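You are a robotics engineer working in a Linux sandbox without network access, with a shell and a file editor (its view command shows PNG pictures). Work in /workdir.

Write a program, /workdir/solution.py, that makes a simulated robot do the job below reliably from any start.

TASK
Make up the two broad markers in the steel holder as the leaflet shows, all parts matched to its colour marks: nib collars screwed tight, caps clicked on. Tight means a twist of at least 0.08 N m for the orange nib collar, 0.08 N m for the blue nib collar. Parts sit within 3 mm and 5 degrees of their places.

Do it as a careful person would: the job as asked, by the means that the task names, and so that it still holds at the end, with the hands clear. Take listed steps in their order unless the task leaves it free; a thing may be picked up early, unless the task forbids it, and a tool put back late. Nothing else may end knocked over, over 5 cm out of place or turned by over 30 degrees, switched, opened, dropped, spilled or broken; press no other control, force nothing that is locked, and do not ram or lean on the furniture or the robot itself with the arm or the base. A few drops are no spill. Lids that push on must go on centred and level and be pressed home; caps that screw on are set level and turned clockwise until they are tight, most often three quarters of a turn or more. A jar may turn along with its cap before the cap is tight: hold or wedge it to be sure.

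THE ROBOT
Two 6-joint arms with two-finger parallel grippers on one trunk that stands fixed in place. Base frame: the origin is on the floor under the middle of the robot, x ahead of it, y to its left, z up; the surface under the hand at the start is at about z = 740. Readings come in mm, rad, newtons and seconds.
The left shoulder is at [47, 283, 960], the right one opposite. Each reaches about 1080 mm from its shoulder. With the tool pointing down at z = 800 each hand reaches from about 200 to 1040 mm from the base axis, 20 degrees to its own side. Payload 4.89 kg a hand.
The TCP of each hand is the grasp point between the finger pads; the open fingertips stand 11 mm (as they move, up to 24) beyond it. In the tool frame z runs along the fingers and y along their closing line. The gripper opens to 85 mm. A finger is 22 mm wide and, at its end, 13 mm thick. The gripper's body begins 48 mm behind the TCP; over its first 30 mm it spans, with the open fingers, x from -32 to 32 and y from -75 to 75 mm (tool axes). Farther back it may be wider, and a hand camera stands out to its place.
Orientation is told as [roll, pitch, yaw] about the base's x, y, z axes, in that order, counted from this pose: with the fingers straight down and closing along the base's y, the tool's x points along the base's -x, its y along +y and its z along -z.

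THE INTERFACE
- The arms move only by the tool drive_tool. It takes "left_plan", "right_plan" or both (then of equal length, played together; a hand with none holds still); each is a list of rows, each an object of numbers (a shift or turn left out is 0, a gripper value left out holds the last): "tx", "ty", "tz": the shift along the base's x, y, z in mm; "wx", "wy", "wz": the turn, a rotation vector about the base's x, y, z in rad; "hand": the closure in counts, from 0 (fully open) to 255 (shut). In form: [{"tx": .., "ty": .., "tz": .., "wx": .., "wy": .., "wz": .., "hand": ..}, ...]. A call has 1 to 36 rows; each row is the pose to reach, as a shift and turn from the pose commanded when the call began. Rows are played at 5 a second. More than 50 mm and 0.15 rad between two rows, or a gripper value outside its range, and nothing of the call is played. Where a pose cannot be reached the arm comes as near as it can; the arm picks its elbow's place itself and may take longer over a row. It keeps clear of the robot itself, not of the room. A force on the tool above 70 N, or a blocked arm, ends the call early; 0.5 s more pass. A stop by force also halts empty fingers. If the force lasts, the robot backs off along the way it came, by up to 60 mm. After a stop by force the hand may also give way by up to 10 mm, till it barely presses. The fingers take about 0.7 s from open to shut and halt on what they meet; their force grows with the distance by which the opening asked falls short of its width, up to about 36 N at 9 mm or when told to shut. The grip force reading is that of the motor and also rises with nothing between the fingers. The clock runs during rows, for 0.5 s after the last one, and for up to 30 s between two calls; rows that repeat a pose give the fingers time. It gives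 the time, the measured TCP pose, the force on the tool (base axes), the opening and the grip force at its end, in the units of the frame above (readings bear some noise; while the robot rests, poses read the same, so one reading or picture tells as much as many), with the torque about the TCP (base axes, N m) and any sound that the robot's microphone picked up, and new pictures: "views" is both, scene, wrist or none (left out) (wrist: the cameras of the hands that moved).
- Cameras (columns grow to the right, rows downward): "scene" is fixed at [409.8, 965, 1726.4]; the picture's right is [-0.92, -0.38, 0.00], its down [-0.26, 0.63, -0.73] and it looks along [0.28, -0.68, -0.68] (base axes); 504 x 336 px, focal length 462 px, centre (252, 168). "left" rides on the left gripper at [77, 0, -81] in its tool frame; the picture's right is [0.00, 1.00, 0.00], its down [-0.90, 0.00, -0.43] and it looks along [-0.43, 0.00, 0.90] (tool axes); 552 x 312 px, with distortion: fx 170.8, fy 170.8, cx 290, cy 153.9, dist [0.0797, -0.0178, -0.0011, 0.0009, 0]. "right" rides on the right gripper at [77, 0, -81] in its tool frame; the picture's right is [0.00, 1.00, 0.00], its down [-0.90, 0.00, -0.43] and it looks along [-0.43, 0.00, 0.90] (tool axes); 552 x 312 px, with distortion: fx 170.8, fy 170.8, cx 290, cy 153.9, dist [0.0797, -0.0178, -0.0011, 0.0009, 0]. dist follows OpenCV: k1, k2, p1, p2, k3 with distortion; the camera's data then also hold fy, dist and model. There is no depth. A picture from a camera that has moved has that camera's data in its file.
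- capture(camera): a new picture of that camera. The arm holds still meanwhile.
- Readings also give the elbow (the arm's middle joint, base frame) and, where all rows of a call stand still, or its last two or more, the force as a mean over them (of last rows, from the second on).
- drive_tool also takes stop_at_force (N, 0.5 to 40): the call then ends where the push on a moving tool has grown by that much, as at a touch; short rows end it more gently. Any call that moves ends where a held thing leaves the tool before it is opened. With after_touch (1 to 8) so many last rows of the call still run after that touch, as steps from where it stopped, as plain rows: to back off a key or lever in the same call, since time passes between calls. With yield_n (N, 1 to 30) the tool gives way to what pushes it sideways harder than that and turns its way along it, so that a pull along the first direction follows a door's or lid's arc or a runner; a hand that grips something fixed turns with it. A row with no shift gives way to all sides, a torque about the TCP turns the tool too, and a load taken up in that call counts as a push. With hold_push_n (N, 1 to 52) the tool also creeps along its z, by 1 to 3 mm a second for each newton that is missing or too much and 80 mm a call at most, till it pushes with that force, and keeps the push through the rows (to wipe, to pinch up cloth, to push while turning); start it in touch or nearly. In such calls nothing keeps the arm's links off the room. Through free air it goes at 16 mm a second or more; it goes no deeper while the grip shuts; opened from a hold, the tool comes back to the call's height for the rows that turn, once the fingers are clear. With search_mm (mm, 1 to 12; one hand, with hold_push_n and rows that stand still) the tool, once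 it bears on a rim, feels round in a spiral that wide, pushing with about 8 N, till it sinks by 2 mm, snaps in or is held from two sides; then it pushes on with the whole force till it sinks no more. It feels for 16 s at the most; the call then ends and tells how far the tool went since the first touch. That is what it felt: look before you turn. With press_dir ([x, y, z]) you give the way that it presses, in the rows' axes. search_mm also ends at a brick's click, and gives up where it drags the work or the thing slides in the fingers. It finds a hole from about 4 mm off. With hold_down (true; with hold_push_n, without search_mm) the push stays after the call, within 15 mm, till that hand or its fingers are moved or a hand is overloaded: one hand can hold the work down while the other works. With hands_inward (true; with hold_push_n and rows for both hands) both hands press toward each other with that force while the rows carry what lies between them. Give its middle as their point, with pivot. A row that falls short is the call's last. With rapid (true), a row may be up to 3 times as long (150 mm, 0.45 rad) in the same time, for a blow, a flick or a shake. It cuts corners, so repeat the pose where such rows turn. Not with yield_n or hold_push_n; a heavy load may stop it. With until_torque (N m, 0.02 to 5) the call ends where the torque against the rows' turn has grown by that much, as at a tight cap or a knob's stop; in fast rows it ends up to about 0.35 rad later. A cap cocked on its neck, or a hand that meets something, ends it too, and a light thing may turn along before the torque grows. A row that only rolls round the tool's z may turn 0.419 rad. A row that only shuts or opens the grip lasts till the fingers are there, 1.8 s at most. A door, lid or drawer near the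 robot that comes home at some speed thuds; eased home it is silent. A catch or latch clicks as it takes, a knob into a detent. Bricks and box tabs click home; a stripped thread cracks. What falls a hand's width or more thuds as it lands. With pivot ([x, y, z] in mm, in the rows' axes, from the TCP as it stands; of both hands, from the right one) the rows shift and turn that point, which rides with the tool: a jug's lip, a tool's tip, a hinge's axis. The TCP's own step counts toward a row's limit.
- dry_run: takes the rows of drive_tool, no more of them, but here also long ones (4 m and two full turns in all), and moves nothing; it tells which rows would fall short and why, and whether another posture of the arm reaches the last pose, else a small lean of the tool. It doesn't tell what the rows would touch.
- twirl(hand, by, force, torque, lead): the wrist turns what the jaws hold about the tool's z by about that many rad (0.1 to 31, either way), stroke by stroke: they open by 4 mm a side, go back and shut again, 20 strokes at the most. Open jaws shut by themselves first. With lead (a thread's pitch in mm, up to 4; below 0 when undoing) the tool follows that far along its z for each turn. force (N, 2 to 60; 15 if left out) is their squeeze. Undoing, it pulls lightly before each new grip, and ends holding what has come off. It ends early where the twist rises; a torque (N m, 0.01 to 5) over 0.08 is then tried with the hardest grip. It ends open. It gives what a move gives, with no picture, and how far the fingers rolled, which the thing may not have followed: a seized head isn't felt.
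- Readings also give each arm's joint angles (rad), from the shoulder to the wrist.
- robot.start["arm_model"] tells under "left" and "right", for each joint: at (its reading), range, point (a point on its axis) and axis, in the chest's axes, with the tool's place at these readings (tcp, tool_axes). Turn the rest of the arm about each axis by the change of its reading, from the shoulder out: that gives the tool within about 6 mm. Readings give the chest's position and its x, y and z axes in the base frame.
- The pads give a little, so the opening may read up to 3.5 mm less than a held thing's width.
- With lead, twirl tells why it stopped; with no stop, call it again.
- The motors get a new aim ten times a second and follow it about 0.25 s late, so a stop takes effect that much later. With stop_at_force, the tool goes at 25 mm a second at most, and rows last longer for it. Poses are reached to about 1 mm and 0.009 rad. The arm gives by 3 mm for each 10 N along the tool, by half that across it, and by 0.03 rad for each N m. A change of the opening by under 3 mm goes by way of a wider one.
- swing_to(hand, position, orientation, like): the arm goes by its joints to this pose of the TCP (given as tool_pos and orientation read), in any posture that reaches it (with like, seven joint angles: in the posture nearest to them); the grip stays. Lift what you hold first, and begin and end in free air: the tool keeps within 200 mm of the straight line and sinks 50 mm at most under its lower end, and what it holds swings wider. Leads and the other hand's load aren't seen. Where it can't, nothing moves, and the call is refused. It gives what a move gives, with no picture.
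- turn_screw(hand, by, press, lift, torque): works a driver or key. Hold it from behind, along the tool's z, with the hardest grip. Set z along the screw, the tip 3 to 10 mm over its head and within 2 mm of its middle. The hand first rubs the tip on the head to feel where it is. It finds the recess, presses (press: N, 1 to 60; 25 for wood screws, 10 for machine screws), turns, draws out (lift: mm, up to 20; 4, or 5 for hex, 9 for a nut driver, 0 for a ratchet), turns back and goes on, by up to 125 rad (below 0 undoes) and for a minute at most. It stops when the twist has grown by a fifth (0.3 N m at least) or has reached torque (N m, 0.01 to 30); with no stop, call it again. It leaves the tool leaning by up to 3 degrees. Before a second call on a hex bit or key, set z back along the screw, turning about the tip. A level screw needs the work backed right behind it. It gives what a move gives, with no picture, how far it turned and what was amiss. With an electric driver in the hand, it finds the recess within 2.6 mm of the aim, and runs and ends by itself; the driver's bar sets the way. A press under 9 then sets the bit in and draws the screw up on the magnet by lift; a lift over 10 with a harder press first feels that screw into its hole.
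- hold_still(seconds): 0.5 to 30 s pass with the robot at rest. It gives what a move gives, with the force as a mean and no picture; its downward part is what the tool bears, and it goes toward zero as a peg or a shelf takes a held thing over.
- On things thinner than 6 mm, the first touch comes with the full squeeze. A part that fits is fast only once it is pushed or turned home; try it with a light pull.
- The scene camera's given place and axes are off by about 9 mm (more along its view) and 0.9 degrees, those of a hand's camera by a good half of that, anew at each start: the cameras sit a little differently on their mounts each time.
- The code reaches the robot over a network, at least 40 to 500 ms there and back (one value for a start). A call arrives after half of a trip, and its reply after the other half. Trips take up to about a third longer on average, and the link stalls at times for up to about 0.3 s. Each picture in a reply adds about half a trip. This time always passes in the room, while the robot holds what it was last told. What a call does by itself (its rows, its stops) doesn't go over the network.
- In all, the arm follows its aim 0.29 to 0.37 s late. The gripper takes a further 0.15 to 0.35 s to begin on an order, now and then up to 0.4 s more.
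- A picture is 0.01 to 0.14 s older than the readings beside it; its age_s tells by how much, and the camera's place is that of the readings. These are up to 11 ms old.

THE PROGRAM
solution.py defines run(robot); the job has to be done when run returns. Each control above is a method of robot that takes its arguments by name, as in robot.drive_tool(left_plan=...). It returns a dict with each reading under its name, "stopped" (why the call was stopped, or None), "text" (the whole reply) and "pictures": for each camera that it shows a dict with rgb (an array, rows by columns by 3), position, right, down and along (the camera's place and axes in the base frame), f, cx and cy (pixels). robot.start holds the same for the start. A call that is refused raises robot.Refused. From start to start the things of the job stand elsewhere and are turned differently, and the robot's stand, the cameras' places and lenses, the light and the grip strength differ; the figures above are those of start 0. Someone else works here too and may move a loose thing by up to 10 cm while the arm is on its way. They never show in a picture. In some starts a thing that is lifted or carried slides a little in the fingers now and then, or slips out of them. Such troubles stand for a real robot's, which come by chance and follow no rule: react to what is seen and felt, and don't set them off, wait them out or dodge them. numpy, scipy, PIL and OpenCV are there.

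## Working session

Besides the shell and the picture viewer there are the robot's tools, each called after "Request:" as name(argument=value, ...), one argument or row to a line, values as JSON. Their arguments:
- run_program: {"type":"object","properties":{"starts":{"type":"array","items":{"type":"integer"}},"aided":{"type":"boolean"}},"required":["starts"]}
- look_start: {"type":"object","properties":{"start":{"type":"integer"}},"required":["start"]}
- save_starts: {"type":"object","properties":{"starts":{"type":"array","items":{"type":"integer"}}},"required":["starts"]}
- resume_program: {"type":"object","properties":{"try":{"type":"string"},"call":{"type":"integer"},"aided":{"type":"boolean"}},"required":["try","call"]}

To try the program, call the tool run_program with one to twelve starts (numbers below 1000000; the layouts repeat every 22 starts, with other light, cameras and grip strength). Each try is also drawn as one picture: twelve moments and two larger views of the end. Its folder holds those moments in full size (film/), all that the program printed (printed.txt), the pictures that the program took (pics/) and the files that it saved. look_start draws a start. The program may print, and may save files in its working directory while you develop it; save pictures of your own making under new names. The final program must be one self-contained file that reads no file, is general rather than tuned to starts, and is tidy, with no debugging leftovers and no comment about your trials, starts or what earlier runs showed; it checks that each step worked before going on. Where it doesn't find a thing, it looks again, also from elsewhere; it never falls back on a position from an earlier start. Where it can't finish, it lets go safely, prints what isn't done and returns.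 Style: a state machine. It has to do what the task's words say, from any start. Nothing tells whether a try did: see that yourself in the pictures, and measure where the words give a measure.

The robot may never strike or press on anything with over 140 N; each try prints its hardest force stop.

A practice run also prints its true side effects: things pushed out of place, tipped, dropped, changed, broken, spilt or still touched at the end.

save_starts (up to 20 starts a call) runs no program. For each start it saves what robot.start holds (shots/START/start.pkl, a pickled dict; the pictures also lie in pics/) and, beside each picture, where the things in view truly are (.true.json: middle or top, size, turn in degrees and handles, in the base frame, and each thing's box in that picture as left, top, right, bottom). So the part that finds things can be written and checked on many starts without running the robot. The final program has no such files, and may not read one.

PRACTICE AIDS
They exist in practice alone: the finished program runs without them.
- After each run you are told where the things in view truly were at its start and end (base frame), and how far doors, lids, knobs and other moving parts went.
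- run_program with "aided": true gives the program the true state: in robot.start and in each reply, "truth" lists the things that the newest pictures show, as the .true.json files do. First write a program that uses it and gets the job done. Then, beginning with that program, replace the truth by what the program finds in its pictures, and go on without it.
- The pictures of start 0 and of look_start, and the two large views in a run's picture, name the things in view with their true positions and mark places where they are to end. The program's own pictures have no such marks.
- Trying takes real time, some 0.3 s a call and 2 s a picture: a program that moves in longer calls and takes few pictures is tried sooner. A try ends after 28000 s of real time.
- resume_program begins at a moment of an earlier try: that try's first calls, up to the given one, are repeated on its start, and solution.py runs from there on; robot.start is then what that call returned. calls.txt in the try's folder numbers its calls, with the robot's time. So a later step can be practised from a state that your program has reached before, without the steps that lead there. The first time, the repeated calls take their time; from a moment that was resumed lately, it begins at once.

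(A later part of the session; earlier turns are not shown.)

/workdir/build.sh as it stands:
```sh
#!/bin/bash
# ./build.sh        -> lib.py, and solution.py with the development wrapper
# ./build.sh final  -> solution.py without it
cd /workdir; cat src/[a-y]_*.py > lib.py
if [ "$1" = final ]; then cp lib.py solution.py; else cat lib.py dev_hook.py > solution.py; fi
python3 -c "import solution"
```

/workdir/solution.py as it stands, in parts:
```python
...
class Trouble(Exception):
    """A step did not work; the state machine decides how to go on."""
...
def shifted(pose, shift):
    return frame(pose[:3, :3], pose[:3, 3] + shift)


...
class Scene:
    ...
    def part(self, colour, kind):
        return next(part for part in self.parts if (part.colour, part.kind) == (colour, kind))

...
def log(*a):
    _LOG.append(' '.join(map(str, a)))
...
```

```bash
cd /workdir; cat src/e_scene.py src/d_fit.py
```

```text
# ---------------------------------------------------------------- the workplace

def spin_about_z(points, yaws):
    """The points turned about z by each of the yaws: an array of yaws by points by 3."""
    cos, sin = np.cos(yaws)[:, None], np.sin(yaws)[:, None]
    x, y, z = points.T
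    return np.stack([cos * x - sin * y, sin * x + cos * y, z + 0 * cos], -1)


class Scene:
    """What is known about the things on the table."""

    def __init__(self):
        self.holder = self.leaflet = None
        self.parts = [Part(colour, kind) for kind in KINDS for colour in COLOURS]
        self.random = np.random.default_rng(1)

    def part(self, colour, kind):
        return next(part for part in self.parts if (part.colour, part.kind) == (colour, kind))

    def missing(self):
        return [part for part in self.parts if part.pose is None]

    def fixtures(self):
        boxes = [(0, (3000, 3000), TABLE_LEVEL), (40, (130, 230), BOARD_LEVEL), (0, (39, 82), BOARD_LEVEL + 9),
                 (0, (31, 74), 0), (BLOCK_X, (17, 60), BLOCK_LEVEL)]
        place, pose = self.holder.place, self.holder.pose
        return [Solid(carry(pose, (x, 0, 0)), place[3], half, place[2] + top) for x, half, top in boxes]

    def solids(self, without=()):
        parts = [part.solid() for part in self.parts if part.pose is not None and part not in without]
        return self.fixtures() + parts + ([self.leaflet] if self.leaflet else [])

    def level(self, points):
        """The height of what a thing at these places would rest on."""
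        return np.max([np.where(solid.aside(points) < 0, solid.top, 0) for solid in self.fixtures()], 0)

    def slots(self):
        return [self.holder.pose @ frame(origin=(BLOCK_X, y, SLOT_LEVEL)) for y in (SLOT_Y, -SLOT_Y)]

    def seat(self, part):
        """Where the part belongs: in its socket, or on the axis of the barrel that stands there."""
        seat, barrel = self.holder.seat(part.colour, part.kind), self.part(part.colour, "barrel")
        if barrel.seated:
            seat[:2, 3] = barrel.pose[:2, 3]
        return seat

    def release_pose(self, part):
        """Where the fingers can let go; a cartridge slides the last bit into its barrel by itself."""
        return shifted(self.seat(part), Z * 16 * (part.kind == "cartridge"))

    def round_seat(self, part):
        """The solids round a part's seat, with what is built there cut off where the part will cover it."""
        stack = [other for other in self.parts if other.colour == part.colour and other.seated and other is not part]
        solids = self.solids(stack + [part])
        if stack:
            solids.append(stack[0].solid())
            if part.kind != "cartridge":
                solids[-1].top = self.seat(part)[2, 3]
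        return solids

    def take_in(self, view, held=None):
        """Keeps a new picture, and forgets each loose part that is no longer where it was."""
        for part in self.parts:
            if part.pose is not None and not part.seated and part is not held and self.presence(part, view) < 0.3:
                print(f"the {part} is no longer where it was")
                part.lose()
            part.views = part.views[-19:] + [view]
            if part.pose is not None:
                view.paint_out(view.bare, part)

    def presence(self, part, view):
        """The share of the part's coloured surface that shows its colour; 1 where the view can't tell."""
        shape, points = part.shape, carry(part.pose, part.shape.points)
        facing = shape.exposure(unit(view.eye - part.middle)[None] @ part.pose[:3, :3])[0] * shape.coloured
        pixels = view.project(points)
        hits = sample(view.mask[part.colour], pixels)
        seen = facing * sample(view.free, pixels) * np.maximum(sample(view.lit, pixels), hits)
        seen *= in_sight(view, points, self.solids([part]))
        return seen @ hits / seen.sum() if seen.sum() > 0.5 * facing.sum() and view.scale(part.middle) > 0.4 else 1.0

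    def track_holder(self, view, reach=12):
        """Follows a shift of the holder by up to some pixels; tells whether it was seen."""
        holder, before, fits = self.holder, self.holder.place, []
        for shift, spread, handicap in ((0.0, (1, 1, 0.05, 0.01), 0.0), (holder.best_shift(view, reach)[0], (9, 9, 0.05, 0.03), 0.1)):
            share = holder.adjust([view], shifts=[shift], spread=spread)[0] / max(holder.shown(view), 0.3)
            fits.append((share - handicap, holder.place))
            holder.place = before
        share, place = max(fits, key=lambda fit: fit[0])
        if share > 0.45:
            self.move_holder(place)
        return share > 0.45

    def move_holder(self, place):
        """Notes a new place of the holder, and of what stands in it."""
        before, self.holder.place = self.holder.pose, place
        for part in self.parts:
            if part.seated:
                part.pose = self.holder.pose @ inverse(before) @ part.pose

    def track_barrel(self, colour, views):
        """Fits the place of a seated barrel within the play of its socket; tells whether it is there."""
        marker = [part for part in self.parts if part.colour == colour]
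        hiding = self.solids(marker)
        return fit_part(marker[0], views, (0.7, 0.7, 0, 0, 0, 0.02), hiding)[0] > 0.35

    def fit_in_seat(self, part, views):
        """Looks for the part on the axis of its seat; returns the share of its edges that fit, and its pose."""
        seat, options = self.seat(part), {"solids": self.round_seat(part)}
        spread = (0.7, 0.7, 2, 0.005, 0.005, 0.02 if part.shape.square else 0.4)
        share, pose = best_fit(part, [shifted(seat, Z * lift) for lift in np.arange(0, part.shape.entry + 4, 4)], views, spread, **options)
        if part.kind == "collar":
            share, pose = best_fit(part, [pose @ frame(turn(Z * k * np.pi / 4)) for k in range(4)], views, spread, **options)
        return share, pose

    def set_in_seat(self, part, pose):
        """Notes a seated part's pose. If that is off its socket, the holder has been pushed along."""
        offset = (pose - self.holder.seat(part.colour, part.kind))[:2, 3]
        if np.linalg.norm(offset) > 2.5:
            self.move_holder(self.holder.place + (*offset, 0, 0))
            barrel = self.part(part.colour, "barrel")
            barrel.pose = None if barrel is part else shifted(barrel.pose, (pose - barrel.pose)[:3, 3] * (1, 1, 0))
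        part.pose, part.seated = pose, True

    def over_seat(self, part):
        return part.pose[2, 3] - self.seat(part)[2, 3]

    def find_leaflet(self, views):
        """Searches behind the board for the place where the leaflet's coloured drawings match."""
        best = np.array([*carry(self.holder.pose, (330, 0, 0))[:2], self.holder.place[3]])
        table, lean = self.holder.place[2] + TABLE_LEVEL, LEAFLET_LEAN
        for steps, counts in (((10, 10, 0.07), (15, 28, 8)), ((3, 3, 0.02), (4, 4, 4))):
            places = best + steps * np.array(list(itertools.product(*(range(-n, n + 1) for n in counts))))
            score = 0.0
            for colour, spots in LEAFLET_PRINT.items():
                spots = np.array([(up * np.sin(lean), across, table + up * np.cos(lean)) for across, up in spots])
                points = spin_about_z(spots, places[:, 2]) + (places * (1, 1, 0))[:, None]
                hits, seen = 0.0, 0.5
                for view in views:
                    pixels = view.project(points)
                    hits = hits + sample(cv2.blur(view.mask[colour], (3, 3)) * view.free, pixels)
                    seen = seen + sample(view.free, pixels)
                score = score + (hits / seen).mean(1) / len(COLOURS)
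            best = places[score.argmax()]
        if score.max() > 0.4:
            centre = np.array([*best[:2], table]) + turn(Z * best[2]) @ X * LEAFLET_HALF[0]
            self.leaflet = Leaflet(centre, best[2], LEAFLET_HALF, table + LEAFLET_HEIGHT)
        return self.leaflet is not None

    def evidence(self, view, part):
        """Two maps: where the part's colour is seen and unexplained, and where the picture can tell."""
        telling = view.free * np.maximum(view.lit, view.mask[part.colour])
        for other in self.parts:
            if other is not part and other.pose is not None:
                view.paint_out(telling, other)
        for colour in COLOURS:
            if colour != part.colour:
                telling *= 1 - view.mask[colour]
        return view.mask[part.colour] * telling, telling

    def seeds(self, part, views, maps):
        """Places where the views agree that something of the part's colour rests."""
        grid = np.stack(np.meshgrid(np.arange(-230.0, 380, 5), np.arange(-620.0, 620, 5), [0.0]), -1)[:, :, 0]
        grid = carry(self.holder.pose, grid)
        grid[..., 2] = self.level(grid) + part.shape.width / 2
        hits, seen = 0.0, 1.0
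        for view, (coloured, telling) in zip(views, maps):
            pixels = view.project(grid)
            hits, seen = hits + sample(coloured, pixels), seen + sample(telling, pixels)
        votes = cv2.GaussianBlur(hits / seen, (0, 0), part.shape.width / 25)
        if self.leaflet:
            votes[self.leaflet.distance(grid) < 0] = 0
        peaks = (votes > max(0.2, 0.4 * votes.max())) & (votes >= cv2.dilate(votes, np.ones((9, 9))))
        return grid[peaks][np.argsort(-votes[peaks])[:4]]

    def climb(self, part, seed, lean, views, maps):
        """Resting poses near a seed that agree best with the colour maps, each with its agreement."""
        shape, tries = part.shape, 12
        rest = frame(turn(Y * lean)) @ frame(origin=-13 * Z)
        rest = shifted(rest, -Z * carry(rest, shape.corners)[:, 2].min())
        best = np.array([(*seed[:2], yaw) for yaw in np.arange(8 if lean else 3) * np.pi / 4])
        for size in (1.0, 0.8, 0.6, 0.4, 0.25, 0.15):
            steps = self.random.normal(size=(len(best), tries, 3)) * size * (7, 7, 0.3)
            steps[:, 0] = 0
            places = (best[:, None] + steps).reshape(-1, 3)
            origins = np.c_[places[:, :2], self.level(places)]
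            points = spin_about_z(carry(rest, shape.points), places[:, 2]) + origins[:, None]
            axes = spin_about_z(rest[:3, :3].T, places[:, 2])
            gain, area = 0.0, 0.04
            for view, (coloured, telling) in zip(views, maps):
                facing = shape.exposure((axes * unit(view.eye - origins)[:, None]).sum(2))
                pixels = view.project(points)
                hits, seen = sample(coloured, pixels), sample(telling, pixels)
                gain = gain + (facing * np.where(shape.coloured, 2 * hits - seen, -0.7 * hits)).sum(1)
                area = area + (facing * shape.coloured * (0.75 * seen + 0.25)).sum(1)
            winners = np.arange(len(best)) * tries + gain.reshape(-1, tries).argmax(1)
            best = places[winners]
        winners = winners[np.argsort(-gain[winners])[:3 if lean else 1]]
        return [(gain[k] / area[k], frame(turn(Z * places[k, 2]), origins[k]) @ rest) for k in winners]

    def find_part(self, part, views):
        """Searches the whole table for a part; sets its pose if one place fits well."""
        part.pose = None
        solids = self.solids()
        maps = [self.evidence(view, part) for view in views]
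        guesses = [(1.0, slot) for slot in self.slots()] if part.kind == "cartridge" else []
        best, best_share = None, 0.55
        for searching in (False, True):
            for seed in self.seeds(part, views, maps) if searching else ():
                useful = [k for k, view in enumerate(views) if view.sees(seed) and in_sight(view, seed[None], solids)[0]]
                useful = sorted(useful, key=lambda k: np.linalg.norm(views[k].eye - seed))[:8]
                for lean in part.shape.leans if useful else ():
                    guesses += self.climb(part, seed, lean, [views[k] for k in useful], [maps[k] for k in useful])
            for agreement, pose in sorted(guesses, key=lambda guess: -guess[0])[:7]:
                trial = Part(part.colour, part.kind, pose)
                share = self.refine(trial, views, solids) if agreement > 0.1 else 0.0
                if share > best_share:
                    best, best_share = trial.pose, share
            if best is not None:
                break
            guesses = []
        part.pose = best

    def open_end(self, cap):
        """Above zero if the pictures show the cap's foot to be its open end, below zero if it is the top.

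        A closed end is evenly bright; an open one shows a dark bore within a lighter rim."""
        solids, ends = self.solids([cap]), []
        for height, outward in ((0, -cap.axis), (cap.shape.height, cap.axis)):
            middle = carry(cap.pose, prism(circle(4, 8), height, height, circle(8, 8)))
            rim = carry(cap.pose, prism(circle(12.2), height, height, circle(13.0)))
            ratios, weights = [0.75], [1e-6]
            for view in cap.views:
                facing = unit(view.eye - middle[0]) @ outward
                sharpness = facing * view.scale(middle[0])
                if min(sharpness, facing) > 0.45 and view.sees(rim).all() and in_sight(view, middle, solids).all():
                    inner, outer = (sample(view.image.mean(2), view.project(points)) for points in (middle, rim))
                    ratios.append((np.percentile(inner, 35) + 2) / (np.percentile(outer, 35) + 2))
                    weights.append(sharpness ** 3)
            ends.append(np.average(ratios, weights=weights))
        return ends[1] - ends[0]

    def rested(self, part):
        """The resting pose on a level surface that is nearest to the part's pose."""
        shape, axis = part.shape, part.axis
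        lean = min([*shape.leans, np.pi], key=lambda lean: abs(lean - angle_between(axis, Z)))
        rotation = turn(Z * np.arctan2(axis[1], axis[0])) @ turn(Y * lean)
        if not (shape.square and 0 < lean < np.pi):
            rotation = rotation @ turn(Z * np.arctan2(*(part.pose[:3, 0] @ rotation)[1::-1]))
        pose = frame(rotation, part.middle - rotation @ shape.middle)
        corners = carry(pose, shape.corners if lean == np.pi else shape.pieces[0][0])
        levels = self.level(corners)
        if part.kind == "cartridge" and lean in (0, np.pi):
            levels = np.r_[levels, self.slots()[0][2, 3]]
        drops = levels + OUTLINE_INSET - corners[:, 2].min()
        return shifted(pose, Z * drops[np.abs(drops).argmin()])

    def refine(self, part, views, solids):
        """Fits a loose part, resting level if that fits as well; returns the share of its edges that fit."""
        views = sorted([view for view in views if view.sees(carry(part.pose, part.shape.corners)).mean() > 0.3],
                       key=lambda view: np.linalg.norm(view.eye - part.middle))[:8]
        share, count = fit_part(part, views, (6, 6, 2, 0.1, 0.1, 0.3), solids, reaches=(4, 3, 2, 1.5))
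        level = Part(part.colour, part.kind, self.rested(part))
        level_share, _ = fit_part(level, views, (4, 4, 0.1, 0, 0, 0.2), solids)
        if level_share > share - (0.25 if angle_between(part.axis, level.axis) < 0.1 else 0.08):
            part.pose, share = level.pose, level_share
        return share * count / (count + 8)


# ---------------------------------------------------------------- fitting parts to pictures

def in_sight(view, points, solids):
    """Which of the points no solid hides from the camera."""
    rays = points[:, None] + unit(view.eye - points)[:, None] * np.arange(2.0, 170, 7)[:, None]
    clear = np.ones(len(points), bool)
    for solid in solids:
        if solid.aside(points[0]) < 260:
            clear &= (solid.distance(rays) > 0).all(1)
    return clear


def colour_edges(view, shape, pose):
    """Points on the borders of the shape's coloured areas as the camera would see them.

    Gives the points in the shape's frame, their pixels, and normals that lead out of the colour."""
    eye = carry(inverse(pose), view.eye)
    patches = []
    for corners, coloured in sorted(shape.pieces, key=lambda piece: -max(piece[0][0, 2] - eye[2], eye[2] - piece[0][-1, 2])):
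        patches.append((corners, coloured))
        if coloured:
            patches += [(label, False) for label in shape.labels if (eye - label[0])[:2] @ label.mean(0)[:2] > 0]
    canvas = np.zeros((view.height, view.width), np.uint8)
    found = []
    for number, (corners, _) in enumerate(patches, 1):
        pixels = view.project(carry(pose, corners))
        fill_hull(canvas, pixels, number)
        ring = cv2.convexHull(np.float32(view.flatten(carry(pose, corners))), clockwise=True, returnPoints=False).ravel()
        ring = np.r_[ring, ring[0]]
        lengths = np.r_[0, np.cumsum(np.linalg.norm(np.diff(pixels[ring], axis=0), axis=1) + 1e-6)]
        stations = np.arange(0.7, lengths[-1], max(2.0, lengths[-1] / 90))
        segment = np.searchsorted(lengths, stations) - 1
        start, run = corners[ring[segment]], corners[ring[segment + 1]] - corners[ring[segment]]
        share = (stations - lengths[segment]) / np.diff(lengths)[segment]
        found.append(np.c_[start + share[:, None] * run, run, np.full(len(run), number)])
    points, runs, numbers = np.split(np.vstack(found), (3, 6), 1)
    pixels, normals = image_normals(view, carry(pose, points), unit(runs + 1e-9) @ pose[:3, :3].T)
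    inside, outside = (sample(canvas, pixels + side * normals, cv2.INTER_NEAREST) for side in (-1.5, 1.5))
    coloured = np.array([False] + [coloured for _, coloured in patches])
    real = (inside == numbers[:, 0]) & (outside < inside) & (coloured[inside] != coloured[outside])
    return points[real], pixels[real], (normals * np.where(coloured[inside], 1, -1)[:, None])[real]


def fit_part(part, views, spread, solids=(), axes=np.eye(3), reaches=(3, 2, 1.5), grip_point=None):
    """Moves the part's pose onto the colour edges in the views.

    spread says how freely it may shift along and turn about the given axes. A part in the fingers
    turns about its grip point.
    Returns the share of its visible edge points that fit, and how many were visible."""
    moves = np.kron(np.eye(2), axes) * spread
    total, share, expected = np.zeros(6), 0.0, 0
    for reach in reaches:
        slopes, errors, expected = [np.zeros((0, 6))], [np.zeros(0)], 0
        pivot = part.middle if grip_point is None else grip_point
        for view in views:
            points, pixels, normals = colour_edges(view, part.shape, part.pose)
            points = carry(part.pose, points)
            area = view.free if grip_point is None else np.ones_like(view.free)
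            visible = (sample(area, pixels + 2 * normals) > 0.9) & (sample(area, pixels - 2 * normals) > 0.9)
            if not visible.any():
                continue
            visible &= in_sight(view, points, solids)
            expected += visible.sum()
            offsets, drops = find_drops(view.strength[part.colour], pixels, normals, reach)
            inner = pixels + (offsets[:, None] - 1.5) * normals
            good = visible & (drops > 7) & (sample(view.mask[part.colour], inner) > sample(view.lit, inner) - 0.7)
            points, pixels, normals = points[good], pixels[good], normals[good]
            motion = moves[:3].T[:, None] + np.cross(moves[3:].T[:, None], points - pivot)
            slopes.append(((view.project(points + 0.01 * motion) - pixels) * normals).sum(2).T * 100)
            errors.append(offsets[good])
        slopes, errors, step = np.vstack(slopes), np.concatenate(errors), np.zeros(6)
        for tolerance in (reach, reach / 2, reach / 3, reach / 3):
            weights = 1 / (1 + ((errors - slopes @ step) / tolerance) ** 2)
            step = np.linalg.solve(slopes.T * weights @ slopes + np.eye(6), slopes.T * weights @ errors - total)
        total += step
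        move = moves @ step
        part.pose = shifted(turned(part.pose, move[3:], pivot), move[:3])
        share = (np.abs(errors - slopes @ step) < 0.9).sum() / max(expected, 1)
    return share, expected


def best_fit(part, poses, views, spread, **options):
    """Fits the part from each of several poses; returns the best share of fitting edges and its pose."""
    fits = []
    for pose in poses:
        trial = Part(part.colour, part.kind, pose)
        share, count = fit_part(trial, views, spread, **options)
        fits.append((share * count / (count + 8), trial.pose))
    return max(fits, key=lambda fit: fit[0])
```

```bash
cd /workdir; cat src/b_shapes.py src/c_view.py
```

```text
# ---------------------------------------------------------------- shapes

HOLDER_TOP_HALF, BEVEL_DEPTH = (30.05, 72.9), 0.4
SOCKET_SPACING, SOCKET_HALF = 80.1, 16.77
MARK_X, MARK_HALF = -23.52, (4.14, 15.96)
BOARD_LEVEL, TABLE_LEVEL = -36.0, -44.0
BLOCK_X, BLOCK_LEVEL, SLOT_Y, SLOT_LEVEL = 115.0, -10.0, 32.0, -34.0
LEAFLET_HALF, LEAFLET_HEIGHT, LEAFLET_LEAN = (97.0, 212.0), 267.0, np.radians(30)
LEAFLET_PRINT = {"orange": [(-90, 69), (51, 116), (51, 100), (58, 40), (117, 129), (69, 204)],
                 "blue": [(-164, 69), (0, 109), (0, 93), (6, 33), (157, 128), (35, 199)]}
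OUTLINE_INSET = 0.4  # the colour seems to end this far inside a part's surface
OPENING_SPARE = 14.0
MOUNT_SPREAD = np.array([4.0, 4.0, 7.0, 0.007, 0.007, 0.007])


def fingertip(gap):
    """How far the fingertips stand beyond the TCP at an opening."""
    return np.sqrt(57.5 ** 2 - (gap / 2 - 5.7) ** 2) - 33.0


def finger_boxes(gap):
    """Boxes in the tool's frame that cover the fingers, their links and the palm."""
    tip, inner = fingertip(gap), gap / 2
    one_side = [((-11, inner, tip - 20), (11, inner + 9, tip)),
                ((-11, inner, tip - 38), (11, inner + 15, tip - 20)),
                ((-19, inner + 2, tip - 58), (19, inner + 32, tip - 38)),
                ((-20, 9, -85), (20, 63 + gap / 10, tip - 58))]
    mirrored = [((low[0], -high[1], low[2]), (high[0], -low[1], high[2])) for low, high in one_side]
    return one_side + mirrored + [((-32, -40, -90), (32, 40, -60))]


BODY_BOXES = [((-32, -40, -80), (32, 40, -48)), ((-66, -42, -150), (42, 42, -80)), ((42, -24, -125), (100, 24, -66))]


def hand_spheres(opening, closed):
    """Centres and radii of spheres that cover the hand while it closes from one opening to another."""
    tip, inner = fingertip(closed), opening / 2
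    finger = [((-11, inner, tip - 38), (11, inner + 13, tip), 6, 0), ((-14, inner + 7, tip - 58), (14, inner + 28, tip - 42), 10, 4),
              ((-16, 40, -85), (16, 58 + opening / 7, tip - 62), 14, 5)]
    boxes = finger + [((low[0], -high[1], low[2]), (high[0], -low[1], high[2]), *rest) for low, high, *rest in finger]
    spheres = []
    for low, high, spacing, radius in boxes + [(np.add(low, 4), np.add(high, -4), 19, 8) for low, high in BODY_BOXES]:
        grid = np.array(list(itertools.product(*(np.linspace(a, b, 2 + int((b - a) / spacing)) for a, b in zip(low, high)))))
        shell = grid[(np.isclose(grid, low) | np.isclose(grid, high)).any(1)]
        spheres.append(np.c_[shell, np.full(len(shell), radius)])
    return np.vstack(spheres)


class Shape:
    """One kind of part: convex pieces stacked from the foot up, in the part's colour or white."""

    def __init__(self, pieces, width, seat, entry, play, hold, labels=(), square=False, leans=(0, 90)):
        self.pieces, self.labels, self.width, self.square = pieces, labels, width, square
        self.seat, self.entry, self.play, self.hold, self.leans = seat, entry, play, hold, np.radians(leans)
        self.opening = width + OPENING_SPARE
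        self.corners = np.vstack([corners for corners, _ in pieces])
        self.height = self.corners[:, 2].max()
        self.middle = np.array([0, 0, self.height / 2])
        self.sample_surface(6.5 if width > 20 else 4.5)

    def sample_surface(self, spacing):
        """Spreads points over the outside, with normals, colours and weights that favour small pieces."""
        planes = [ConvexHull(corners).equations for corners, _ in self.pieces]

        def depths(points):
            return [np.c_[points, np.ones(len(points))] @ piece.T for piece in planes]

        across = np.arange(-3, 4) * spacing
        grid = np.array(list(itertools.product(across, across, np.arange(-0.3 * spacing, self.height + spacing, spacing))))
        found = []
        for (_, coloured), piece, depth in zip(self.pieces, planes, depths(grid)):
            near = np.abs(depth.max(1)) <= spacing / 2 + 1e-6
            normals = piece[depth[near].argmax(1), :3]
            points = grid[near] - depth[near].max(1)[:, None] * normals
            outside = np.all([depth.max(1) > 0 for depth in depths(points + 0.5 * normals)], 0)
            weight = 1 / outside.sum() ** 0.7 if coloured else 0.5 / outside.sum() ** 0.7
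            found.append(np.c_[points, normals, np.full((len(points), 2), (coloured, weight))][outside])
        found = np.vstack(found)
        self.points, self.normals, self.coloured = found[:, :3], found[:, 3:6], found[:, 6] > 0
        self.weights = found[:, 7] / found[:, 7].sum()
        for label in self.labels:
            self.coloured &= ~np.all((self.points > label.min(0) - 0.5) & (self.points < label.max(0) + 0.5), 1)

    def exposure(self, directions):
        """How much each surface point counts when seen from each of the directions."""
        above = self.points[:, 2] - self.pieces[0][0][-1, 2]
        slopes = directions[:, None, :2] / np.maximum(-directions[:, None, 2:], 1e-3)
        hidden = (above > 0) & (np.linalg.norm(self.points[:, :2] + slopes * above[:, None], axis=2) < self.width / 2)
        return np.maximum(directions @ self.normals.T, 0) * self.weights * ~hidden


def barrel_shape():
    label = np.array([(15.6, -10.1, 32.7), (15.6, 10.1, 32.7), (15.6, 10.1, 75.2), (15.6, -10.1, 75.2)])
    pieces = [(prism(rectangle(15.6, 15.6, 2), OUTLINE_INSET, 80.3), True), (prism(circle(9.7), 80.3, 90), False)]
    labels = [label @ turn(Z * quarter * np.pi / 2).T for quarter in range(4)]
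    return Shape(pieces, 32, seat=-28, entry=28, play=20, hold=(34, 80), labels=labels, square=True)


def collar_shape():
    pieces = [(prism(circle(14.2), OUTLINE_INSET, 24.6, circle(14.7)), True), (prism(circle(10.9), 24.6, 41.3, circle(10.3)), False),
              (prism(rectangle(2.8, 7.3), 41.3, 54), True)]
    return Shape(pieces, 30, seat=52, entry=20, play=7.5, hold=(0, 24), leans=(0, 90, 111))


# seat: height of the foot over the holder's top when in place; entry: how far it sinks from the first
# possible touch; play: how far over its seat it may stand once it has gone in; hold: the stretch of
# the axis that the pads may bear on; leans: how it can come to rest
SHAPES = {"barrel": barrel_shape(),
          "cartridge": Shape([(prism(circle(6.3), OUTLINE_INSET, 95.0), True)], 13, seat=-24, entry=86, play=50, hold=(30, 96)),
          "collar": collar_shape(),
          "cap": Shape([(prism(circle(14.7), OUTLINE_INSET, 37), True)], 30, seat=76.4, entry=30, play=3.5, hold=(0, 37))}


@dataclass(eq=False)
class Solid:
    """Something to keep clear of, taken as an upright prism with a rounded rectangular footprint."""
    centre: np.ndarray
    yaw: float
    half: tuple
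    top: float
    rounding: float = 0.0

    def aside(self, points):
        """Horizontal distance of points from the footprint, negative inside."""
        x, y = points[..., 0] - self.centre[0], points[..., 1] - self.centre[1]
        cos, sin = np.cos(self.yaw), np.sin(self.yaw)
        u = np.abs(cos * x + sin * y) - (self.half[0] - self.rounding)
        v = np.abs(cos * y - sin * x) - (self.half[1] - self.rounding)
        return np.hypot(np.maximum(u, 0), np.maximum(v, 0)) + np.minimum(np.maximum(u, v), 0) - self.rounding

    def distance(self, points):
        aside, above = self.aside(points), points[..., 2] - self.top
        return np.hypot(np.maximum(aside, 0), np.maximum(above, 0)) + np.minimum(np.maximum(aside, above), 0)

    def cover(self, points, margin):
        """The height at which points would keep a margin from the solid."""
        return np.where(self.aside(points) < margin, self.top + margin, 0)


class Leaflet(Solid):
    """The leaflet on its stand; its face leans back from the near side of the footprint."""

    def face_height(self, points):
        ahead = (points[..., :2] - self.centre[:2]) @ (np.cos(self.yaw), np.sin(self.yaw)) + self.half[0]
        return self.centre[2] + ahead / np.tan(LEAFLET_LEAN)

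    def distance(self, points):
        return np.maximum(super().distance(points), (points[..., 2] - self.face_height(points)) * np.sin(LEAFLET_LEAN))

    def cover(self, points, margin):
        return np.minimum(super().cover(points, margin), self.face_height(points) + margin / np.sin(LEAFLET_LEAN))


@dataclass(eq=False)
class Part:
    colour: str
    kind: str
    pose: np.ndarray = None
    views: list = field(default_factory=list)  # the pictures since it last moved
    last_place: np.ndarray = None
    seated: bool = False
    fastened: bool = False
    done: bool = False
    ends_known: bool = False
    searches: int = 0
    failures: int = 0

    def __str__(self):
        return f"{self.colour} {self.kind}"

    def lose(self):
        """Forgets where the part is, so that it is looked for afresh."""
        self.last_place = self.last_place if self.pose is None else self.middle
        self.pose, self.views, self.searches = None, [], 0
        self.seated = self.fastened = self.done = self.ends_known = False

    @property
    def shape(self):
        return SHAPES[self.kind]

    @property
    def middle(self):
        return carry(self.pose, self.shape.middle)

    @property
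    def axis(self):
        return self.pose[:3, 2]

    @property
    def standing(self):
        return abs(self.axis[2]) > 0.99

    def solid(self):
        corners = carry(self.pose, self.shape.corners)
        lead = self.pose[:3, 0] if self.standing else self.axis
        yaw = np.arctan2(lead[1], lead[0])
        flat = corners @ turn(Z * yaw)
        low, high = flat.min(0), flat.max(0)
        half = (high - low)[:2] / 2
        rounding = half.min() if self.standing and not self.shape.square else 1.0
        return Solid(turn(Z * yaw) @ (low + high) / 2, yaw, half, high[2], rounding)


# ---------------------------------------------------------------- pictures

COLOUR_AXES = {"orange": (1.0, -1.5, 0.5), "blue": (-0.6, -0.3, 0.9)}
COLOUR_RAMPS = {"orange": (0.14, 0.27), "blue": (0.12, 0.30)}


class Camera:
    """What is learnt about one hand camera: its white balance and how it sits on its mount."""

    def __init__(self):
        self.gains = None
        self.error = np.zeros(6)

    def balance(self, rgb):
        image = rgb.astype(np.float32)
        if self.gains is None:
            pixels = image.reshape(-1, 3) + 1
            ratios = pixels / pixels[:, 1:2]
            grey = (np.abs(np.log(ratios)).max(1) < 0.23) & (pixels.min(1) > 70) & (pixels.max(1) < 240)
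            self.gains = 1 / np.median(ratios[grey], 0) if grey.sum() > 500 else np.ones(3)
        return image * self.gains.astype(np.float32)


def camera_pose(picture):
    u, _, vt = np.linalg.svd(np.c_[picture["right"], picture["down"], picture["along"]])
    return frame(u @ vt, picture["position"])


class View:
    """One picture of a hand camera with its colour maps and the part of it that the hand leaves free."""

    def __init__(self, picture, camera, tool, gap):
        self.camera, self.picture, self.tool = camera, picture, tool
        self.given = camera_pose(picture)
        self.image = camera.balance(picture["rgb"])
        self.height, self.width = self.image.shape[:2]
        self.lit = np.clip((self.image.max(2) - 40) / 30, 0, 1)
        self.strength, self.mask = {}, {}
        for colour in COLOURS:
            low, high = COLOUR_RAMPS[colour]
            self.strength[colour] = self.image @ np.float32(COLOUR_AXES[colour])
            self.mask[colour] = np.clip((self.strength[colour] / (self.image.max(2) + 12) - low) / (high - low), 0, 1)
        self.update_pose()
        self.free = np.ones((self.height, self.width), np.float32)
        for low, high in finger_boxes(gap):
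            self.paint(self.free, carry(tool, box_corners(low, high)), 0)
        self.bare = self.free.copy()  # free of known parts as well

    def update_pose(self):
        self.pose = self.given @ frame(turn(self.camera.error[3:]), self.camera.error[:3])
        self.eye = self.pose[:3, 3]

    def flatten(self, points):
        """Points on the ideal image plane; those behind the camera land far outside the picture."""
        local = (points - self.eye) @ self.pose[:3, :3]
        return np.clip(local[..., :2] / np.maximum(local[..., 2:], 1.0), -2.2, 2.2)

    def project(self, points):
        flat = self.flatten(points)
        x, y = flat[..., 0], flat[..., 1]
        k1, k2, p1, p2, k3 = self.picture.get("dist", np.zeros(5))
        r2 = np.minimum(x * x + y * y, 3.6)
        radial = 1 + r2 * (k1 + r2 * (k2 + r2 * k3))
        flat[..., 0], flat[..., 1] = (x * radial + 2 * p1 * x * y + p2 * (r2 + 2 * x * x),
                                      y * radial + 2 * p2 * x * y + p1 * (r2 + 2 * y * y))
        picture = self.picture
        return flat * (picture["f"], picture.get("fy", picture["f"])) + (picture["cx"], picture["cy"])

    def scale(self, point):
        """Pixels per mm at a point."""
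        return self.picture["f"] / max((point - self.eye) @ self.pose[:3, 2], 1.0)

    def sees(self, points):
        return sample(self.free, self.project(points)) > 0.9

    def paint(self, canvas, points, value):
        fill_hull(canvas, self.project(points), value)

    def paint_out(self, canvas, part):
        for corners, _ in part.shape.pieces:
            self.paint(canvas, carry(part.pose, corners), 0)


def fill_hull(canvas, pixels, value):
    cv2.fillConvexPoly(canvas, cv2.convexHull(np.rint(pixels * 16).astype(np.int32)), value, cv2.LINE_8, 4)


def sample(image, pixels, method=cv2.INTER_LINEAR):
    """Image values at any array of pixel positions; zero outside the picture."""
    flat = pixels.reshape(-1, 2).astype(np.float32)
    padded = np.resize(flat, (max(1, -(-len(flat) // 256)), 256, 2))
    values = cv2.remap(image, padded, None, method, borderMode=cv2.BORDER_CONSTANT)
    return values.ravel()[:len(flat)].reshape(pixels.shape[:-1])


def find_drops(image, pixels, normals, reach):
    """Offset and size of the steepest drop of the image along each normal."""
    steps = np.arange(-reach - 1, reach + 1.01, 0.25)
    profile = sample(image, pixels[:, None] + steps[:, None] * normals[:, None], cv2.INTER_CUBIC)
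    drop, places = profile[:, :-6] - profile[:, 6:], steps[3:-3]
    peak = np.where((drop[:, 1:-1] >= drop[:, :-2]) & (drop[:, 1:-1] > drop[:, 2:]), drop[:, 1:-1], 0)
    best = (peak * (1 - 0.4 * (places[1:-1] / reach) ** 2)).argmax(1)
    rows = np.arange(len(best))
    before, middle, after = (drop[rows, best + k] for k in range(3))
    fraction = np.clip(0.5 * (before - after) / np.minimum(before - 2 * middle + after, -1e-6), -1, 1)
    return places[best + 1] + 0.25 * fraction, peak[rows, best]


def image_normals(view, points, tangents):
    """Pixels of the points, and the unit normals to the right of their tangents in the picture."""
    pixels = view.project(points)
    along = unit(view.project(points + 0.1 * tangents) - pixels + 1e-9)
    return pixels, np.c_[-along[:, 1], along[:, 0]]


# ---------------------------------------------------------------- the holder

def rim_samples(centre, half, count, outward):
    """Points round a rectangle on the holder's top, with tangents that keep the steel on their left."""
    corners = rectangle(*half)[::-outward] + centre
    following = np.roll(corners, -1, 0)
    share = np.linspace(0.15, 0.85, count)[:, None, None]
    points = (corners + share * (following - corners)).reshape(-1, 2)
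    tangents = np.tile(unit(following - corners), (count, 1))
    return np.c_[points, np.full(len(points), -BEVEL_DEPTH)], -np.c_[tangents, np.zeros(len(points))]


class Holder:
    """The steel holder. Its frame lies in the middle of its top, x pointing away from the colour marks."""

    def __init__(self, place, orange_side):
        self.place = np.array(place, float)
        self.socket_y = {"orange": SOCKET_SPACING / 2 * orange_side, "blue": -SOCKET_SPACING / 2 * orange_side}
        rims = [(rim_samples((0, 0), HOLDER_TOP_HALF, 12, 1), 2)]
        for colour, y in self.socket_y.items():
            rims.append((rim_samples((0, y), (SOCKET_HALF, SOCKET_HALF), 6, -1), 2))
            rims.append((rim_samples((MARK_X, y), MARK_HALF, 6, -1), 0 if colour == "blue" else 2))
        self.points = np.vstack([rim[0] for rim, _ in rims])
        self.tangents = np.vstack([rim[1] for rim, _ in rims])
        self.channels = np.concatenate([np.full(len(rim[0]), channel) for rim, channel in rims])

    @property
    def pose(self):
        return frame(turn(Z * self.place[3]), self.place[:3])

    def seat(self, colour, kind):
        """The pose in which a part belongs."""
        return self.pose @ frame(origin=(0, self.socket_y[colour], SHAPES[kind].seat))

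    def shown(self, view):
        """The share of the holder's edges that a view should show."""
        return sample(view.bare, view.project(carry(self.pose, self.points))).mean()

    def best_shift(self, view, reach):
        """The shift in the picture that lays the holder's edges best onto the edges seen."""
        pose = self.pose
        pixels, normals = image_normals(view, carry(pose, self.points), self.tangents @ pose[:3, :3].T)
        shifts = np.array(list(itertools.product(range(-reach, reach + 1), repeat=2)), float)
        total = np.zeros(len(shifts))
        for channel in (0, 2):
            chosen = self.channels == channel
            image, places = np.ascontiguousarray(view.image[..., channel]), pixels[chosen] + shifts[:, None]
            drop = sample(image, places - 1.2 * normals[chosen]) - sample(image, places + 1.2 * normals[chosen])
            total += (np.clip(drop, -10, 40) * sample(view.bare, places + 1.2 * normals[chosen])).sum(1)
        return shifts[total.argmax()], total.max() / len(pixels) / 40

    def match(self, view, reach, shift=0.0):
        """Pairs the holder's edge points with edges in the picture."""
        pose = self.pose
        pixels, normals = image_normals(view, carry(pose, self.points), self.tangents @ pose[:3, :3].T)
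        pixels += shift
        offsets, drops = np.zeros((2, len(pixels)))
        for channel in (0, 2):
            chosen = self.channels == channel
            image = np.ascontiguousarray(view.image[..., channel])
            offsets[chosen], drops[chosen] = find_drops(image, pixels[chosen], normals[chosen], reach)
        good = (drops > 15) & (sample(view.bare, pixels + [[[-2]], [[reach + 1]]] * normals) > 0.9).all(0)
        return self.points[good], (pixels + offsets[:, None] * normals)[good], normals[good]

    def adjust(self, views, cameras=(), reaches=(3, 2, 1.5), shifts=None, spread=(20, 20, 6, 0.3)):
        """Fits the holder's place, and the mounts of the given cameras, to the views.

        Returns the share of the edge points that fit in each view."""
        guess = self.place.copy()

        def residuals(values):
            self.place = values[:4]
            for camera, error in zip(cameras, values[4:].reshape(-1, 6)):
                camera.error = error
            pose, errors = self.pose, []
            for view, (points, found, normals) in zip(views, matches):
                view.update_pose()
                errors.append(((view.project(carry(pose, points)) - found) * normals).sum(1))
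            return errors

        def weighted(values):
            errors = np.concatenate(residuals(values)) / tolerance
            mounts = values[4:].reshape(-1, 6) / MOUNT_SPREAD
            robust = np.sign(errors) * np.sqrt(np.log1p(errors ** 2))
            return np.r_[0.4 * robust, (values[:4] - guess) / spread, mounts.ravel()]

        for step, reach in enumerate(reaches):
            offsets = shifts if shifts is not None and step == 0 else [0.0] * len(views)
            matches = [self.match(view, reach, shift) for view, shift in zip(views, offsets)]
            tolerance = max(0.3, reach ** 2 / 10)
            start = np.concatenate([self.place] + [camera.error for camera in cameras])
            fitted = residuals(least_squares(weighted, start, x_scale="jac", max_nfev=25).x)
        return np.array([(np.abs(errors) < 0.7).sum() / len(self.points) for errors in fitted])


def spot_holder(views):
    """Looks for the pair of colour marks beside two sockets; returns the holder or None."""
    height = TABLE_GUESS - TABLE_LEVEL
    grid = np.stack(np.meshgrid(np.arange(400.0, 1100, 2), np.arange(-600.0, 600, 2), [height]), -1)[:, :, 0]
    guesses = []
    for view in views:
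        pixels, spots = view.project(grid), []
        for colour in COLOURS:
            plan = (sample(view.mask[colour], pixels) > 0.5).astype(np.uint8)
            _, _, stats, centres = cv2.connectedComponentsWithStats(plan)
            spots.append([grid[0, 0, :2] + 2 * c for c, s in zip(centres, stats) if 20 < s[cv2.CC_STAT_AREA] < 300])
        for orange, blue in itertools.product(*spots):
            if abs(np.linalg.norm(orange - blue) - SOCKET_SPACING) < 10:
                for side in (1, -1):
                    across = unit(orange - blue) * side
                    ahead = np.array([across[1], -across[0]])
                    holder = Holder([*((orange + blue) / 2 - MARK_X * ahead), height, np.arctan2(*ahead[::-1])], side)
                    guesses.append((holder, view, *holder.best_shift(view, 5)))
    best, best_share = None, 0.45
    for holder, view, shift, _ in sorted(guesses, key=lambda guess: -guess[3])[:6]:
        share = holder.adjust([view], shifts=[shift], spread=(20, 20, 15, 0.3))[0]
        if share > best_share:
            best, best_share = holder, share
    return best


def fit_mounts(holder, views):
    """Fits the cameras' mounts and the holder's place together; returns the share of fitting edges per view."""
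    cameras = list({id(view.camera): view.camera for view in views}.values())
    for _ in range(2):
        found = [holder.best_shift(view, 10) for view in views]
        usable = [k for k, (_, score) in enumerate(found) if score > 0.3]
        if usable:
            holder.adjust([views[k] for k in usable], cameras, (4, 3, 2), [found[k][0] for k in usable])
        for view in views:
            view.update_pose()
    return holder.adjust(views, cameras, (2, 1.5))
```

```bash
cd /workdir; ls runs | tail -5; ls runs/$(ls runs | tail -1); cat tmp/fz1.txt tmp/fz2.txt | grep -c ok; nproc
```

```text
020_start41
020_start42
020_start43
020_start44
020_start47
calls.txt
film
film.png
log.txt
pics
printed.txt
rec.pkl
solution.py
12
2
```

```bash
cd /workdir; cat > inject.py <<'EOF'


# ================================================================ fault injection (development only)
_ONCE = set()
def _once(key):
    if key in _ONCE: return False
    _ONCE.add(key); log('   !!! INJECT', key); return True
def _patch(cls, name):
    old = getattr(cls, name)
    def deco(f):
        def new(*a, **k): return f(old, *a, **k)
        new.__name__ = name
        setattr(cls, name, new)
    return deco
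@_patch(Job, 'release')
def _(old, job):
    r = old(job)
    if job.part.seated and job.part.kind in ('barrel', 'cartridge') and _once('press ' + job.part.kind):
        job.part.fastened = False
    return r
@_patch(Job, 'click')
def _(old, job):
    return job.release if _once('skip click') else old(job)
_OFF = [np.zeros(3)]
@_patch(Job, 'lower')
def _(old, job):
    if job.leg.rest is None and job.part.kind == 'cartridge' and _once('poke ' + job.part.colour):
        a = (job.robot.start['left_tool_pos'][0] * 7 + 2 * (job.part.colour == 'blue')) % 6.283
        _OFF[0] = 2.2 * np.array([np.cos(a), np.sin(a), 0]); log('   offset', _OFF[0])
    if job.leg.rest is None and job.part.kind == 'cap' and 'skip click' in _ONCE and int(job.robot.start['left_tool_pos'][0]) % 2:
        _once('give up'); job.part.failures += 10
        raise Trouble('injected')
    try: return old(job)
    finally: _OFF[0] = np.zeros(3)
@_patch(Job, 'destination')
def _(old, job):
    t, e = old(job)
    return shifted(t, _OFF[0]), e
@_patch(Job, 'inspect')
def _(old, job):
    r = old(job)
    if job.part.kind == 'collar' and job.part.done and _once('undo'):
        job.part.done = False
        return job.screw
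    return r
@_patch(Job, 'transfer')
def _(old, job):
    r = old(job)
    if job.leg.rest is None and job.part.kind in ('barrel', 'collar') and _once('seek ' + job.part.kind):
        return job.seek_holder
    return r
@_patch(Job, 'choose')
def _(old, job):
    r = old(job)
    if r.__name__ == 'approach' and job.part.kind == 'barrel' and job.part.colour == 'blue' and _once('room'):
        return job.make_room
    return r
EOF
./build.sh; cat inject.py >> solution.py; python3 -c "import solution"
```

```text
(no output)
```

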